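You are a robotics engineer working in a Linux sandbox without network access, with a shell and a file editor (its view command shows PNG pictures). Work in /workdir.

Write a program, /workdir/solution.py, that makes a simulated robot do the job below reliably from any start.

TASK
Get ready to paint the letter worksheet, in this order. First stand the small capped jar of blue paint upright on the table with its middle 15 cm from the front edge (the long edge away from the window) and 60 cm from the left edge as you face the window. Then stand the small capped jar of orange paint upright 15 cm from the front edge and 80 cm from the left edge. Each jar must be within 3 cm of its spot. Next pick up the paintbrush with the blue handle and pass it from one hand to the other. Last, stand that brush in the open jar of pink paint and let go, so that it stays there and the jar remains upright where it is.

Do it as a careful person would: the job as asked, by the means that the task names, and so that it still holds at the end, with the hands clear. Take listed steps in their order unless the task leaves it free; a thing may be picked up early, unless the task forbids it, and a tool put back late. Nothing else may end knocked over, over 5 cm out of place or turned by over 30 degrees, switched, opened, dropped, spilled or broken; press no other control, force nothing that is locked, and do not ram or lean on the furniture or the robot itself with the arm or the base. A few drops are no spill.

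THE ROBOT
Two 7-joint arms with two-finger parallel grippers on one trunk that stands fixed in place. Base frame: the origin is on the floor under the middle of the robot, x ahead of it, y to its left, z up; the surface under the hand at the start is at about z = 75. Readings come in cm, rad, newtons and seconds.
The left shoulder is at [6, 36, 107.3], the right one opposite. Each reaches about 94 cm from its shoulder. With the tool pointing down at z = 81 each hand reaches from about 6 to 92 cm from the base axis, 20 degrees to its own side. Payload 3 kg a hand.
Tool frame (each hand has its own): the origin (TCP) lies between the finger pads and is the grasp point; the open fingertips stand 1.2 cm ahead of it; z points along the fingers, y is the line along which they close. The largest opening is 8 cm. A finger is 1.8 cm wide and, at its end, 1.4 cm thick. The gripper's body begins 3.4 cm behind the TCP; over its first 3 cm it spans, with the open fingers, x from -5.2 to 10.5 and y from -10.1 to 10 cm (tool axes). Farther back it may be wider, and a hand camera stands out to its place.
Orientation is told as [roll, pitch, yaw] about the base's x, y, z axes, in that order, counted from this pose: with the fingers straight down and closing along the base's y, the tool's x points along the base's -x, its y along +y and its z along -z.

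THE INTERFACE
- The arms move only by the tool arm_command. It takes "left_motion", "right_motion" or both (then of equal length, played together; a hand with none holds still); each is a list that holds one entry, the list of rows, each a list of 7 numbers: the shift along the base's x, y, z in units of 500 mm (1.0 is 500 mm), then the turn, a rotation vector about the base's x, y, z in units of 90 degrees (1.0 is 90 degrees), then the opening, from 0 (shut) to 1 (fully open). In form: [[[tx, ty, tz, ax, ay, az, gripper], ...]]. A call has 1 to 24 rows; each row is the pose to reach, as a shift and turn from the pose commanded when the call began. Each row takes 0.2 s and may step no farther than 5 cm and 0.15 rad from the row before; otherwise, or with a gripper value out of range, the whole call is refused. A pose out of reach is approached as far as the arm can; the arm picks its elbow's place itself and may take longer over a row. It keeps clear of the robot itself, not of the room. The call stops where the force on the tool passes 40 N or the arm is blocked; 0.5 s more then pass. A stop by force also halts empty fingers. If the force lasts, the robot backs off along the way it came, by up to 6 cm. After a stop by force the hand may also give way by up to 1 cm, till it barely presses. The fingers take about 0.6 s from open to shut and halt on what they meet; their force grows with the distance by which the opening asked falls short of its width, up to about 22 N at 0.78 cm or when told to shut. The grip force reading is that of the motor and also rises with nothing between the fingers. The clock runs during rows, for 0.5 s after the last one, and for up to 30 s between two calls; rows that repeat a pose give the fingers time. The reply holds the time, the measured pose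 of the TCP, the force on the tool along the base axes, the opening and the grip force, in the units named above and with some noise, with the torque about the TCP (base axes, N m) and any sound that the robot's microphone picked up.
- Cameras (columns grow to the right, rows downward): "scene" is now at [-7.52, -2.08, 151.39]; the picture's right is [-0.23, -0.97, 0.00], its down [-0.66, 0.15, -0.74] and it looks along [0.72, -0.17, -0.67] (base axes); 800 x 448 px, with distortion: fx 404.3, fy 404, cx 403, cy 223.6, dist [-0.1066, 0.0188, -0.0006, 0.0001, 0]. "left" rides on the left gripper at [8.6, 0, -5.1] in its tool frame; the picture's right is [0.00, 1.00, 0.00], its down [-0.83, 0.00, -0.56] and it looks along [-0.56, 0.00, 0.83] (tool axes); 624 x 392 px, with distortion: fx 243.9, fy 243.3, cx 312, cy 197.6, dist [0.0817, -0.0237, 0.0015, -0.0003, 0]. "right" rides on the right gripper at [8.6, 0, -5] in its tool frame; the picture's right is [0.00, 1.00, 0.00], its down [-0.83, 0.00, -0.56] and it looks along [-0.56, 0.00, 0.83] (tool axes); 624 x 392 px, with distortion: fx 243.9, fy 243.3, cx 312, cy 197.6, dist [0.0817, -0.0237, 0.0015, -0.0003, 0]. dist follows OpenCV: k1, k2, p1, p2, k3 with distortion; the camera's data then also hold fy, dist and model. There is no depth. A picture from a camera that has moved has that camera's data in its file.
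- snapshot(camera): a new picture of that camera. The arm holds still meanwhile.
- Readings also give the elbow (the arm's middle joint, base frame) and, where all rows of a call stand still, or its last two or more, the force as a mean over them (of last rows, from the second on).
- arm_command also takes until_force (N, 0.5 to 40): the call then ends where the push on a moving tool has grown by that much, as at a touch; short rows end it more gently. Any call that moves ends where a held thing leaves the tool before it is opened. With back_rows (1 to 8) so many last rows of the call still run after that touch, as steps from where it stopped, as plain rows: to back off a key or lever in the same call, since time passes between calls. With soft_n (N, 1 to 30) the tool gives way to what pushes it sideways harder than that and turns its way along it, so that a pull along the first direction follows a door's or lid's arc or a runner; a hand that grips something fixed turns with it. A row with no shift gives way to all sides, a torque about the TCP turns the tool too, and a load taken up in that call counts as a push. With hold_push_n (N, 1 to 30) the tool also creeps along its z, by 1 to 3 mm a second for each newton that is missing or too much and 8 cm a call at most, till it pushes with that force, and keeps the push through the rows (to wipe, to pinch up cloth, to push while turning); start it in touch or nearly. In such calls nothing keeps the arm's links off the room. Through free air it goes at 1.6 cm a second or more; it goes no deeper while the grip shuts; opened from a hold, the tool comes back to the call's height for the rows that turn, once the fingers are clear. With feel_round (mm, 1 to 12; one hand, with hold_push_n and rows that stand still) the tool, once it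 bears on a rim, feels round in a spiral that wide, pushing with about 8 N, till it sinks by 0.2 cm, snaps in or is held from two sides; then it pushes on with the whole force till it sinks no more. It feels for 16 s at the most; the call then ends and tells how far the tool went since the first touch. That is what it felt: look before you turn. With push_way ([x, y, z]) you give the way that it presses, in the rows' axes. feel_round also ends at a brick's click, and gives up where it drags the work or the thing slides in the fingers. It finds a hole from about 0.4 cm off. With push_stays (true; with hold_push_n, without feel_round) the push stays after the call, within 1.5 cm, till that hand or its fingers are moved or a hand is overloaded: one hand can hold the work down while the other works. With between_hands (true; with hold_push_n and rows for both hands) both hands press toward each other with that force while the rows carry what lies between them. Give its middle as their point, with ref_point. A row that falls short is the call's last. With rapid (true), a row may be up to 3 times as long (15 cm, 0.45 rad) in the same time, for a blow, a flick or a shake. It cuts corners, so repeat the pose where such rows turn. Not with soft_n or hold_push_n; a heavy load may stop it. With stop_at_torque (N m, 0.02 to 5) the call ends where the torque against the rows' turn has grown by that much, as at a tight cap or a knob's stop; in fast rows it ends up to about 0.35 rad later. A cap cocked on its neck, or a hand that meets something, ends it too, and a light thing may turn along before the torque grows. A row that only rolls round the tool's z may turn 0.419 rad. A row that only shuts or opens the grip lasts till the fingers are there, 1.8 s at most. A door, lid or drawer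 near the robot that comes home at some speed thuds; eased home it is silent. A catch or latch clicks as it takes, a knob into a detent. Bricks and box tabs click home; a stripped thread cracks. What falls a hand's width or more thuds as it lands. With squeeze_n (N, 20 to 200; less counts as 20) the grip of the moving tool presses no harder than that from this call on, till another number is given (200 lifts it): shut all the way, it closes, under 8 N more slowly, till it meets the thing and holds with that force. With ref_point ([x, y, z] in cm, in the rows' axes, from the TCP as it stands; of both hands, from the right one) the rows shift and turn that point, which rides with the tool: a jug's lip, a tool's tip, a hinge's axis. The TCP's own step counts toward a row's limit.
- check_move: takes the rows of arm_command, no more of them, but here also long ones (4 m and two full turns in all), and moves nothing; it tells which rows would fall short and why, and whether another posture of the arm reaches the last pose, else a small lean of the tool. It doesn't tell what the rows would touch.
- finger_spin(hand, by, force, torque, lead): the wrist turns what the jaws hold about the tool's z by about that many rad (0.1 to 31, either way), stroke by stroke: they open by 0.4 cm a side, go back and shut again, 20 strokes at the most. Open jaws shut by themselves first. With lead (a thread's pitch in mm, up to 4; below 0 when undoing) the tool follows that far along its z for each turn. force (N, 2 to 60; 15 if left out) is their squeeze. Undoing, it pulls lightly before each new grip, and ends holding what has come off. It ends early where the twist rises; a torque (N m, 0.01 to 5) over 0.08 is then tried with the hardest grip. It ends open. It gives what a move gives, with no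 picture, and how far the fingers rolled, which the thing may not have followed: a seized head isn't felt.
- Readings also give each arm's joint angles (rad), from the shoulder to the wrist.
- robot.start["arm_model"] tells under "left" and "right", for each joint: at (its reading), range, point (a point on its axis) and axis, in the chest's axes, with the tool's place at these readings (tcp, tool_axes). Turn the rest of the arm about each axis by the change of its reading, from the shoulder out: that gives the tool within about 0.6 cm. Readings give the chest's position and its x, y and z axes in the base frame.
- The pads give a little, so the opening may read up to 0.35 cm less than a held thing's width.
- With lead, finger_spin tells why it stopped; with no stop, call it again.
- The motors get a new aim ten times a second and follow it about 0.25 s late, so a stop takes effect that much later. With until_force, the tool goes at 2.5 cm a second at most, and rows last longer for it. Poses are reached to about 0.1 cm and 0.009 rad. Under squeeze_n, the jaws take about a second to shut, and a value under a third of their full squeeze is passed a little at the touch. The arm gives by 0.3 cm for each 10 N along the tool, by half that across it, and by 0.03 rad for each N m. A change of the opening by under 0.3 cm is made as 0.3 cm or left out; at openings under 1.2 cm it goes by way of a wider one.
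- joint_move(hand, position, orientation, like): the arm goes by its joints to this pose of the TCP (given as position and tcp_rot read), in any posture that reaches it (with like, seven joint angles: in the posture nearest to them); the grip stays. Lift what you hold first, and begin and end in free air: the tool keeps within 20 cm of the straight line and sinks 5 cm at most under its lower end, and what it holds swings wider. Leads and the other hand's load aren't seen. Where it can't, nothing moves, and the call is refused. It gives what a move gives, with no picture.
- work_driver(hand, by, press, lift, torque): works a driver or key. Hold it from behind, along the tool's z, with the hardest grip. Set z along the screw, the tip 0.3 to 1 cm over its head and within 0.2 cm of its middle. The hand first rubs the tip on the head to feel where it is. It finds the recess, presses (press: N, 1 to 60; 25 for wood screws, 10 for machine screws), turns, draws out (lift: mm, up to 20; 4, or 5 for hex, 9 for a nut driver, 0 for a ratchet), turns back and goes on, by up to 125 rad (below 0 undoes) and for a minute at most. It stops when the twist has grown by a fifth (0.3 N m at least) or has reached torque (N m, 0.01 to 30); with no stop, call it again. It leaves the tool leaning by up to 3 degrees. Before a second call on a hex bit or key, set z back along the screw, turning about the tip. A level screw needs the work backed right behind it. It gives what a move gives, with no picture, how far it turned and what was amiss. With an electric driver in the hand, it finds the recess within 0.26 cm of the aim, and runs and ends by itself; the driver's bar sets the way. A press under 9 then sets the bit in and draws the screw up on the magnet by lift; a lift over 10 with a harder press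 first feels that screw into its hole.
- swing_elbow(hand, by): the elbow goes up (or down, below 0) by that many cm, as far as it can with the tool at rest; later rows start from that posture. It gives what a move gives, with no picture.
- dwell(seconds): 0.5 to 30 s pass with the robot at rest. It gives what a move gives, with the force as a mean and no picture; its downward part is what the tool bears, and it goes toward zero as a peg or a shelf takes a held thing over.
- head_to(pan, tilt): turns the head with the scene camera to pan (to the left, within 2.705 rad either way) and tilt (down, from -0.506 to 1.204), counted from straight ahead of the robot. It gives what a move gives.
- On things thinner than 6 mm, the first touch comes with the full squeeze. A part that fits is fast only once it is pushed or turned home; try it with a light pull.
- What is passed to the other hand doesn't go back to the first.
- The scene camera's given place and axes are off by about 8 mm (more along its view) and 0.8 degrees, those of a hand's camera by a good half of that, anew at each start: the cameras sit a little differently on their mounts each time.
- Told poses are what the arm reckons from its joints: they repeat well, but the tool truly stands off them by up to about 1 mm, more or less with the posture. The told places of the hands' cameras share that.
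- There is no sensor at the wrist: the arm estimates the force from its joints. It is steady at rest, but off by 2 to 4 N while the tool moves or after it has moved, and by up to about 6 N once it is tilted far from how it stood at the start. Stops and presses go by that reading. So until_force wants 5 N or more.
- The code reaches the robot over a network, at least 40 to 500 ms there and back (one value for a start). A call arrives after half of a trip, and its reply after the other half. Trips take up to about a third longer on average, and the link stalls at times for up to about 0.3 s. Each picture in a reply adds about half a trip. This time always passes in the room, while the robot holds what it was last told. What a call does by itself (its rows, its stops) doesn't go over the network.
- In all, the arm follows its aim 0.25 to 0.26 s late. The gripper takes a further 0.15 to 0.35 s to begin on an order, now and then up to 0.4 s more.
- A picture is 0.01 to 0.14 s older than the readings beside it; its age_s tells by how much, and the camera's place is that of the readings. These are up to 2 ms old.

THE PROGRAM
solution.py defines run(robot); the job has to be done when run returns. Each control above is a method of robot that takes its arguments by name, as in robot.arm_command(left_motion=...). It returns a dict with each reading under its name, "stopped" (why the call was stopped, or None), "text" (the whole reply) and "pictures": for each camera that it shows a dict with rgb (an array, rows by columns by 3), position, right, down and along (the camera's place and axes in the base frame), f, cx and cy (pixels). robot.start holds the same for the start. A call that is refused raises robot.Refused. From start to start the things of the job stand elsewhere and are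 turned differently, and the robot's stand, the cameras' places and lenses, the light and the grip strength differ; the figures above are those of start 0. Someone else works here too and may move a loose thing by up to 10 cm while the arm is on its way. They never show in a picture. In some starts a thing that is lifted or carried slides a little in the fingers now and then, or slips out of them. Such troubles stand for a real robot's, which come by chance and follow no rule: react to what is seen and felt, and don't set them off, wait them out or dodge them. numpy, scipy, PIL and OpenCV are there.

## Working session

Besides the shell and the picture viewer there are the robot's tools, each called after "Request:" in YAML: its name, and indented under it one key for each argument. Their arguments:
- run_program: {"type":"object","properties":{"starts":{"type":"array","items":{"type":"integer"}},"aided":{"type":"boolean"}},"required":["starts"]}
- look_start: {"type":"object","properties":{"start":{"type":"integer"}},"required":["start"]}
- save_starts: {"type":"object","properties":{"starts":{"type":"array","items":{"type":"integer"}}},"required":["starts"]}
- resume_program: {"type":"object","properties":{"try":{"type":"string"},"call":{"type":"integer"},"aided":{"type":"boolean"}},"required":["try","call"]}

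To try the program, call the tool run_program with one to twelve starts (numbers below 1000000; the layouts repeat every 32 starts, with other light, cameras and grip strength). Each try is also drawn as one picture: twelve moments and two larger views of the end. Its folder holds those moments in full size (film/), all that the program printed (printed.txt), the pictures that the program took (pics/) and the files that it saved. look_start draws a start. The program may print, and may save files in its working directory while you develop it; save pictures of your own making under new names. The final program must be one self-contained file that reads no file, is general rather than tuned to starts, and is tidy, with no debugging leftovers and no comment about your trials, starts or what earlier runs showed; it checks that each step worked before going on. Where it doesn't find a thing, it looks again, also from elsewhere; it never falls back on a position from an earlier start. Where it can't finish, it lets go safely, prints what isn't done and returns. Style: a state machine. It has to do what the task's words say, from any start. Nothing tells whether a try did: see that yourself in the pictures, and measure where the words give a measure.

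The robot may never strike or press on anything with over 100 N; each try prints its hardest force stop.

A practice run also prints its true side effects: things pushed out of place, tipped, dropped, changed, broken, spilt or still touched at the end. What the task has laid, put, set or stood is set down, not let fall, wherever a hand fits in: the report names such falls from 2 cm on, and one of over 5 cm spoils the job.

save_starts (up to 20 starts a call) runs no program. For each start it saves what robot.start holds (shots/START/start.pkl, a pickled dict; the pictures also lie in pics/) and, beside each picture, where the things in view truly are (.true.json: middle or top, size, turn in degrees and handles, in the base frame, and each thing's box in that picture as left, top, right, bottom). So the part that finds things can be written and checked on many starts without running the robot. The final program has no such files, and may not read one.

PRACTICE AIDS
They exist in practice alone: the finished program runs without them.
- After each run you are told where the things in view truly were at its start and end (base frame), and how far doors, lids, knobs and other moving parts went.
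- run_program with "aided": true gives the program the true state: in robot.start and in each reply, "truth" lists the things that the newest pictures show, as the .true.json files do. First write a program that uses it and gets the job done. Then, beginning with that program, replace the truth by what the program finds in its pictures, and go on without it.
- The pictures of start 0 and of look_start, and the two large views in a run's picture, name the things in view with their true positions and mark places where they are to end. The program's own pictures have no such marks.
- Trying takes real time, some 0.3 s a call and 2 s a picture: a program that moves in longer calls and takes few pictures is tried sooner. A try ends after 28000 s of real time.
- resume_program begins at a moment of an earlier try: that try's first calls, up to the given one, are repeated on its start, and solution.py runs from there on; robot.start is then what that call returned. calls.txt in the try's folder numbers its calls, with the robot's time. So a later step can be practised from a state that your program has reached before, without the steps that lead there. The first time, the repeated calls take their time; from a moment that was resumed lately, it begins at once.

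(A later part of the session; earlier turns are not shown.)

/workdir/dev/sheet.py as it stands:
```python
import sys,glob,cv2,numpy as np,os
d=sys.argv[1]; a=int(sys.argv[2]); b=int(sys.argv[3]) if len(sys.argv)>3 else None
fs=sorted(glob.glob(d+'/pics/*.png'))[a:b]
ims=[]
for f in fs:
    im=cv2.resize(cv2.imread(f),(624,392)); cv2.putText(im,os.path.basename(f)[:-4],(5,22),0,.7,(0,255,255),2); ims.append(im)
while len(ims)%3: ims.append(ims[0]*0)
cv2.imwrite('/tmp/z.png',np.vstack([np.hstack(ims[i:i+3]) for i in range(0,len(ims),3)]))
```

```bash
cd /workdir; ls runs/008_start18 runs/008_start18/pics | tr '\n' ' '; cat runs/008_start18/log.txt | cut -c1-230 | sed -n '20,200p'
```

```text
runs/008_start18: calls.txt film film.png log.txt pics printed.txt solution.py state.pkl  runs/008_start18/pics: 000_left.json 000_left.png 000_right.json 000_right.png 000_scene.json 000_scene.png 004_left.json 004_left.png 008_left.json 008_left.png 010_left.json 010_left.png 013_left.json 013_left.png 015_left.json 015_left.png 019_right.json 019_right.png 022_right.json 022_right.png 025_right.json 025_right.png 027_right.json 027_right.png 031_left.json 031_left.png 034_left.json 034_left.png 037_left.json 037_left.png 052_left.json 052_left.png 054_left.json 054_left.png 057_left.json 057_left.png 059_left.json 059_left.png 063_left.json 063_left.png 077_left.json 077_left.png 080_left.json 080_left.png 084_right.json 084_right.png 086_right.json 086_right.png 090_right.json 090_right.png 100_left.json 100_left.png 102_left.json 102_left.png 109_right.json 109_right.png 113_left.json 113_left.png 115_left.json 115_left.png 117_right.json 117_right.png 119_left.json 119_left.png 120_right.json 120_right.png 124_left.json 124_left.png 125_right.json 125_right.png 127_right.json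 127_right.png 129_right.json 129_right.png 131_left.json 131_left.png 132_right.json 132_right.png 19 snapshot {'camera': 'right'}
20 right t 44.2 [53.98 -7.99 96.04] gap 8.01 F [-0.1, 0.9, 1.9] q [ 0.89  0.18 -0.37  2.16  0.08  0.82  0.47] None []
21 snapshot {'camera': 'right'}
75.00588951582316 {'blue': array([39.18, 21.91, 75.01]), 'orange': array([39.13,  1.91, 75.01])} {'blue jar': array([56.92, 12.54, 78.73]), 'orange jar': array([62.24, 10.72, 78.73]), 'pink jar': array([70.57, 17.82, 78.59]), 'bru
>> find_jar
22 right t 59.5 [ 41.96 -46.06 101.93] gap 8.01 F [0.3, 0.8, 1.4] q [ 0.43 -0.61 -0.7   2.67 -0.45  1.    0.08] None []
23 left t 62.9 [55.14 11.62 88.05] gap 8.01 F [-1.4, 0.8, 1.1] q [ 0.66  0.3  -0.2   2.22  0.1   0.63  0.86] None []
24 snapshot {'camera': 'left'}
25 left t 67.4 [56.14 14.31 88.05] gap 8.01 F [-1.0, -0.7, 0.3] q [ 0.38  0.29  0.03  2.24 -0.02  0.61 -0.71] None []
26 snapshot {'camera': 'left'}
{'blue jar': array([56.96, 12.46, 78.73]), 'orange jar': array([62.24, 10.72, 78.73]), 'pink jar': array([70.57, 17.82, 78.59]), 'brush': array([ 45.54, -10.33,  75.31])}
>> pick_jar
>> choose_grasp
[56.96 12.46 77.61] -0.88 [0. 0.] 4.6 0.02 room 0.62
27 left t 69.2 [56.86 12.51 85.62] gap 4.61 F [-1.3, 0.2, 1.8] q [ 0.43  0.37  0.    2.18 -0.    0.58 -0.44] None []
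28 left t 70.5 [56.99 12.5  81.51] gap 4.61 F [-1.7, 0.6, -0.7] q [ 0.43  0.46  0.    2.17 -0.01  0.5  -0.44] None []
29 snapshot {'camera': 'left'}
30 left t 74.6 [57.   12.43 77.69] gap 4.61 F [-1.6, 0.9, 1.1] q [ 0.43  0.56  0.    2.15 -0.01  0.43 -0.44] None []
31 left t 76.6 [57.   12.43 77.7 ] gap 3.2 F [-1.6, 0.6, 1.1] q [ 0.43  0.56  0.    2.15 -0.01  0.43 -0.44] None []
32 left t 78.2 [56.97 12.44 81.98] gap 3.2 F [-0.8, -0.4, -1.5] q [ 0.42  0.46  0.01  2.17 -0.01  0.51 -0.44] None []
>> set_down_jar
33 left t 81.7 [39.15 21.88 81.88] gap 3.2 F [-0.5, 0.3, 0.5] q [ 0.38  0.08  0.02  2.84  0.    0.23 -0.48] None []
34 left t 84.7 [39.16 21.89 79.14] gap 3.2 F [-1.5, 0.4, 1.0] q [ 0.38  0.19  0.02  2.82 -0.01  0.14 -0.48] None []
35 left t 89.5 [39.22 21.84 77.7 ] gap 3.2 F [-1.5, 0.6, 1.3] q [ 0.38  0.25  0.01  2.81 -0.02  0.09 -0.47] stopped in row 21 (left hand): the force on the tool changed by as much as was asked; the commanded pose now lies on the r
36 left t 90.7 [39.23 21.84 77.7 ] gap 4.59 F [-1.2, 0.6, 1.0] q [ 0.38  0.25  0.01  2.8  -0.01  0.09 -0.47] None []
37 left t 92.3 [39.17 21.87 81.64] gap 4.59 F [-1.0, -0.1, -0.5] q [ 0.37  0.09  0.03  2.84 -0.    0.22 -0.48] None []
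>> find_jar
38 left t 93.8 [39.18 21.92 88.07] gap 4.59 F [-1.3, 0.4, -1.0] q [ 0.37 -0.16  0.04  2.85  0.02  0.45 -0.49] None []
39 left t 97.4 [37.44 20.96 87.97] gap 7.99 F [-1.3, 0.4, 0.5] q [ 0.22 -0.19  0.26  2.89  0.11  0.44  0.87] None []
40 snapshot {'camera': 'left'}
41 left t 101.9 [38.25 23.62 87.99] gap 7.99 F [-1.1, -0.4, 0.4] q [ 0.39 -0.2  -0.03  2.9  -0.02  0.44 -0.73] None []
42 snapshot {'camera': 'left'}
{'blue jar': array([39.19, 21.9 , 78.73]), 'orange jar': array([62.24, 10.72, 78.73]), 'pink jar': array([70.57, 17.82, 78.59]), 'brush': array([ 45.54, -10.33,  75.31])}
>> find_jar
43 left t 106.2 [60.45  9.83 88.09] gap 7.99 F [-2.2, 0.0, -0.1] q [ 0.5   0.42 -0.06  2.01  0.04  0.71  0.9 ] None []
44 snapshot {'camera': 'left'}
45 left t 110.6 [61.37 12.5  87.98] gap 7.99 F [-1.4, -0.9, 0.1] q [ 0.2   0.43  0.21  2.02 -0.13  0.7  -0.63] None []
46 snapshot {'camera': 'left'}
{'blue jar': array([39.19, 21.9 , 78.73]), 'orange jar': array([62.22, 10.66, 78.73]), 'pink jar': array([70.57, 17.82, 78.59]), 'brush': array([ 45.54, -10.33,  75.31])}
>> pick_jar
>> choose_grasp
[62.22 10.66 77.61] -0.42 [0. 0.] 4.6 0.0 room 2.74
47 left t 113.6 [62.22 10.66 85.61] gap 4.59 F [-0.7, 0.8, 0.9] q [ 0.34  0.5   0.08  1.97 -0.06  0.68  0.04] None []
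48 left t 114.9 [62.21 10.68 81.6 ] gap 4.59 F [-1.4, 0.7, 1.1] q [ 0.37  0.58  0.05  1.96 -0.04  0.6   0.03] None []
49 snapshot {'camera': 'left'}
50 left t 119.0 [62.22 10.68 77.64] gap 4.59 F [-1.5, 0.6, 2.2] q [ 0.38  0.67  0.04  1.94 -0.05  0.54  0.03] None []
51 left t 121.0 [62.22 10.69 77.65] gap 3.21 F [-1.5, 0.5, 2.2] q [ 0.38  0.67  0.04  1.94 -0.05  0.54  0.03] None []
52 left t 122.6 [62.25 10.63 81.93] gap 3.21 F [-1.4, 0.2, -0.7] q [ 0.37  0.57  0.05  1.96 -0.05  0.61  0.03] None []
>> set_down_jar
53 left t 126.7 [39.11  1.95 81.87] gap 3.21 F [-1.0, 0.6, 0.2] q [ 0.66  0.29  0.12  2.48 -0.09  0.37  0.44] None []
54 left t 129.7 [39.1   1.94 79.15] gap 3.21 F [-2.6, -0.7, 1.4] q [ 0.68  0.37  0.1   2.46 -0.12  0.31  0.46] None []
55 left t 135.0 [39.1   1.9  77.63] gap 3.21 F [-1.3, -0.8, 1.4] q [ 0.69  0.41  0.09  2.45 -0.13  0.28  0.47] stopped in row 23 (left hand): the force on the tool changed by as much as was asked; the commanded pose now lies on th
56 left t 136.4 [39.1   1.9  77.62] gap 4.62 F [-1.0, -0.9, 0.9] q [ 0.69  0.41  0.09  2.45 -0.13  0.28  0.47] None []
57 left t 138.1 [39.15  1.94 81.64] gap 4.62 F [-0.7, 0.4, 0.1] q [ 0.66  0.3   0.12  2.48 -0.1   0.37  0.44] None []
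>> find_jar
58 left t 139.5 [39.13  1.96 87.99] gap 4.62 F [-1.6, 0.0, -0.2] q [ 0.64  0.13  0.15  2.49 -0.04  0.53  0.4 ] None []
59 left t 141.3 [37.11  1.71 88.09] gap 8.01 F [-0.8, 0.3, -0.1] q [ 0.7   0.1   0.13  2.52 -0.02  0.52  0.96] None []
60 snapshot {'camera': 'left'}
61 left t 145.8 [38.97  3.91 87.9 ] gap 8.01 F [-2.3, -0.4, 0.2] q [ 0.54  0.1   0.23  2.53 -0.05  0.52 -0.7 ] None []
62 snapshot {'camera': 'left'}
{'blue jar': array([39.19, 21.9 , 78.73]), 'orange jar': array([39.1 ,  1.87, 78.73]), 'pink jar': array([70.57, 17.82, 78.59]), 'brush': array([ 45.54, -10.33,  75.31])}
>> find_brush
63 left t 150.1 [ 40.    48.01 102.  ] gap 8.01 F [-1.8, -0.7, -0.1] q [-0.17 -0.53 -0.17  2.73 -0.1   0.94 -0.26] None []
64 right t 153.9 [ 45.35 -12.32  87.97] gap 8.01 F [-0.4, -0.4, -0.2] q [ 1.19  0.11 -0.63  2.53  0.14  0.52 -1.03] None []
65 snapshot {'camera': 'right'}
66 right t 158.5 [ 43.58 -10.12  88.01] gap 8.01 F [0.6, 0.6, 0.5] q [ 1.42  0.12 -0.79  2.55  0.16  0.52  0.62] None []
67 snapshot {'camera': 'right'}
Brush(tip=array([ 36.94, -10.6 ,  75.31]), way=array([1.  , 0.03, 0.  ]))
>> pick_brush
>> choose_grasp
[ 44.44 -10.36  76.21] 0.03 [0. 0.] 2.2 0.0 room 1.86
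68 right t 161.0 [ 44.45 -10.36  88.02] gap 2.24 F [-0.4, 1.0, 1.3] q [ 1.37  0.14 -0.76  2.52  0.18  0.54  0.42] None []
69 right t 162.2 [ 44.42 -10.38  83.22] gap 2.24 F [0.0, -0.2, -0.2] q [ 1.31  0.3  -0.66  2.5   0.44  0.44  0.24] None []
70 snapshot {'camera': 'right'}
71 right t 167.1 [ 44.46 -10.3   77.4 ] gap 2.24 F [-1.0, 1.4, 0.7] q [ 1.15  0.46 -0.46  2.45  0.64  0.34  0.09] None []
72 right t 171.5 [ 44.4  -10.37  76.28] gap 2.24 F [-0.1, 0.6, 0.8] q [ 1.12  0.49 -0.42  2.44  0.67  0.32  0.06] stopped in row 18 (right hand): the force on the tool changed by as much as was asked; the commanded pose now lies o
73 right t 172.9 [ 44.39 -10.37  76.28] gap 0.42 F [-0.1, 0.5, 1.0] q [ 1.12  0.49 -0.42  2.44  0.67  0.32  0.06] None []
74 right t 174.6 [ 44.42 -10.36  80.24] gap 0.42 F [-0.8, 0.3, 1.1] q [ 1.22  0.38 -0.54  2.48  0.54  0.39  0.17] None []
75 right t 176.2 [ 44.41 -10.39  88.06] gap 0.42 F [-0.5, 1.0, 0.3] q [ 1.37  0.13 -0.76  2.52  0.18  0.54  0.42] None []
>> pass_brush
76 right t 181.4 [ 46.02 -20.02  88.98] gap 0.42 F [-0.1, -0.1, 0.2] q [ 0.98 -0.01 -0.72  2.68  1.61  0.63 -2.46] None []
77 left t 185.7 [ 44.57  -4.83 101.79] gap 3.16 F [-0.9, 3.7, 0.5] q [ 0.53  0.04  0.13  2.26  1.06  0.85 -0.39] None []
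>> measure_held
78 snapshot {'camera': 'left'}
Brush(tip=array([7.3 , 0.  , 0.89]), way=array([-1.  ,  0.  ,  0.01]))
79 left t 187.2 [49.28 -9.76 98.25] gap 3.16 F [-0.9, 2.7, 0.4] q [ 0.55  0.29  0.14  2.04  1.05  0.82 -0.39] None []
>> measure_held
80 snapshot {'camera': 'left'}
Brush(tip=array([7.21, 0.  , 0.89]), way=array([-1.  , -0.  ,  0.01]))
81 left t 188.5 [ 49.06 -10.48  97.37] gap 3.16 F [-0.1, 2.7, 1.2] q [ 0.55  0.31  0.15  2.03  1.08  0.8  -0.41] None []
82 left t 191.3 [ 48.16 -13.25  94.46] gap 3.16 F [-1.3, 3.2, 0.4] q [ 0.58  0.39  0.18  1.99  1.11  0.73 -0.44] None []
83 left t 192.8 [ 48.15 -13.24  94.47] gap 0.34 F [-1.3, 2.0, 0.7] q [ 0.58  0.39  0.18  2.    1.12  0.72 -0.43] None []
84 right t 194.2 [ 46.03 -19.97  88.97] gap 3.03 F [0.7, 0.3, -0.4] q [ 0.98 -0.01 -0.72  2.68  1.61  0.63 -2.46] None []
85 right t 196.7 [ 43.41 -28.03  97.46] gap 7.97 F [-0.1, 1.3, -0.3] q [ 0.67 -0.5  -0.69  2.86  0.87  0.58 -1.97] None []
>> measure_held
86 snapshot {'camera': 'right'}
Brush(tip=array([ 0.22,  0.  , 16.3 ]), way=array([-0.01, -0.  , -1.  ]))
>> aim_brush
87 right t 200.8 [ 41.93 -46.03 101.98] gap 7.97 F [-0.1, 0.6, 1.3] q [-0.2  -0.48 -0.07  2.69 -0.04  0.92 -0.25] None []
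88 left t 205.4 [ 65.86  19.1  103.41] gap 0.34 F [-1.8, -0.5, 0.1] q [ 0.46  0.16 -0.19  2.02  0.05  0.76 -0.04] None []
89 snapshot {'camera': 'left'}
90 left t 207.5 [66.57 18.92 98.72] gap 0.34 F [-3.1, -0.1, 2.8] q [ 0.45  0.25 -0.18  2.04  0.07  0.65 -0.04] None []
91 snapshot {'camera': 'left'}
92 right t 212.9 [65.14 -1.53 97.89] gap 7.97 F [1.3, 0.6, 0.2] q [ 0.27  0.38  0.23  1.94  0.85  0.52 -1.51] None []
>> measure_held
93 snapshot {'camera': 'right'}
Brush(tip=array([ 0.05,  0.  , 16.41]), way=array([-0., -0., -1.]))
>> insert_brush
94 left t 214.4 [67.33 18.72 95.47] gap 0.34 F [-1.3, 0.0, 2.1] q [ 0.49  0.32 -0.22  2.03  0.12  0.59 -0.08] None []
95 snapshot {'camera': 'left'}
96 snapshot {'camera': 'right'}
97 left t 220.3 [67.76 18.63 93.1 ] gap 0.34 F [-2.1, -1.1, 1.2] q [ 0.48  0.37 -0.21  2.02  0.14  0.55 -0.09] None []
98 left t 225.6 [68.17 18.46 91.41] gap 0.34 F [-2.6, -0.4, 1.1] q [ 0.47  0.41 -0.2   2.01  0.15  0.52 -0.1 ] stopped in row 23 (left hand): the force on the tool changed by as much as was asked; the commanded pose now lies on th
99 snapshot {'camera': 'left'}
100 snapshot {'camera': 'right'}
101 left t 227.4 [67.1  18.83 91.21] gap 0.34 F [-2.3, 0.1, 0.6] q [ 0.46  0.38 -0.18  2.1   0.16  0.4  -0.12] None []
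102 snapshot {'camera': 'right'}
103 left t 229.1 [67.1  18.82 91.21] gap 3.04 F [-2.3, -0.1, 0.7] q [ 0.46  0.38 -0.18  2.1   0.16  0.41 -0.12] None []
104 snapshot {'camera': 'right'}
105 left t 231.1 [65.51 19.21 97.01] gap 3.04 F [-1.9, -1.5, 0.3] q [ 0.48  0.23 -0.21  2.14  0.1   0.51 -0.08] None []
106 snapshot {'camera': 'left'}
107 snapshot {'camera': 'right'}
>> check_all
>> finish
108 left t 234.8 [ 40.    48.01 101.96] gap 8.01 F [-0.9, 0.1, -0.9] q [ 0.1  -0.57 -0.44  2.72 -0.28  0.97 -0.12] None []
109 right t 238.8 [ 41.96 -46.   101.94] gap 7.97 F [-0.7, 2.7, 0.2] q [-0.24 -0.48 -0.03  2.69 -0.02  0.92 -0.25] None []
```

View /workdir/runs/008_start18/film.png

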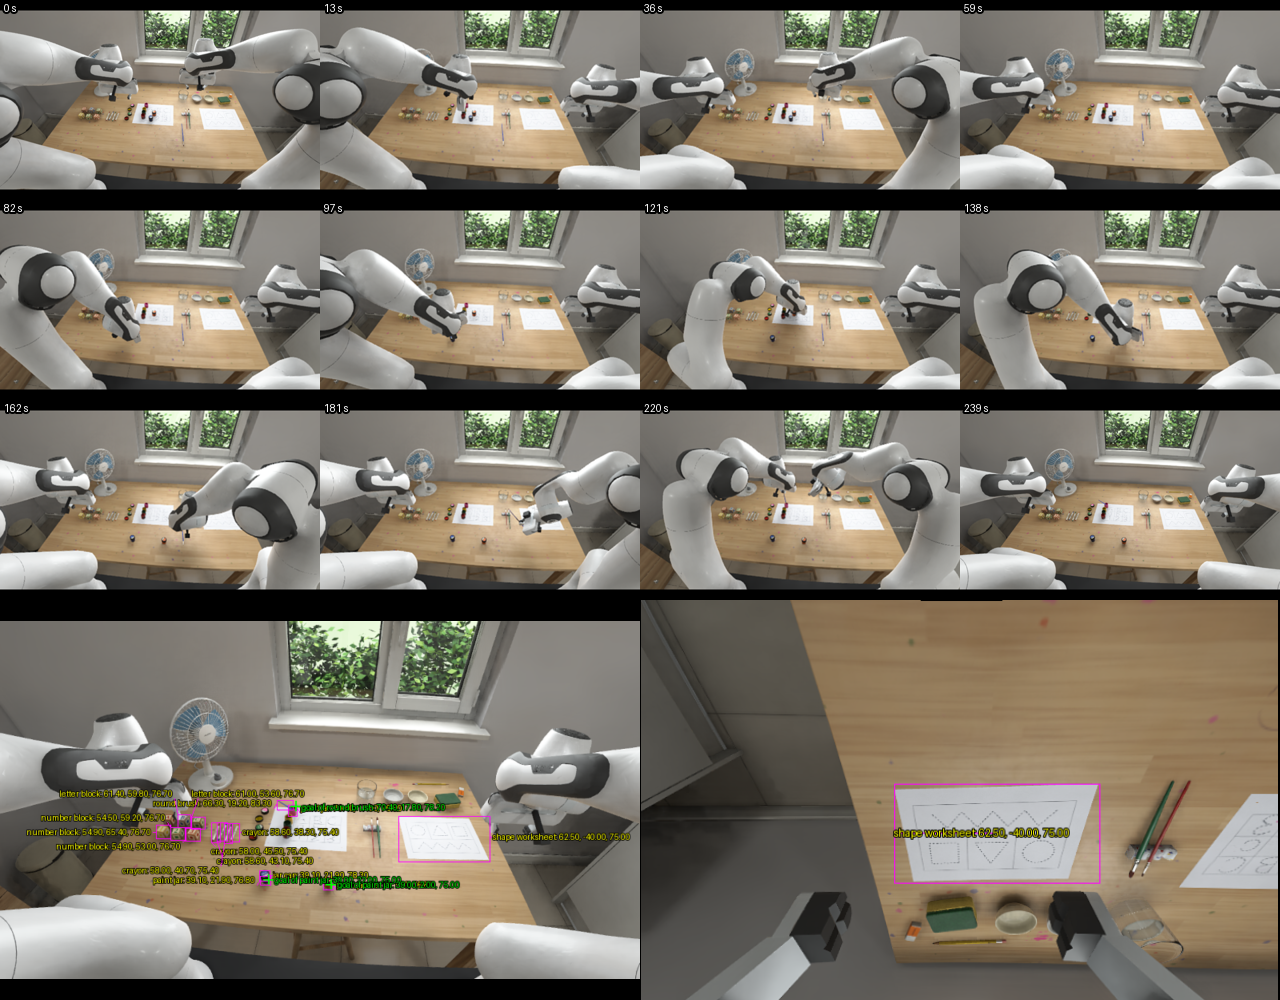

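```bash
cd /workdir/dev; python3 sheet.py ../runs/008_start18 27
```

```text
(no output)
```

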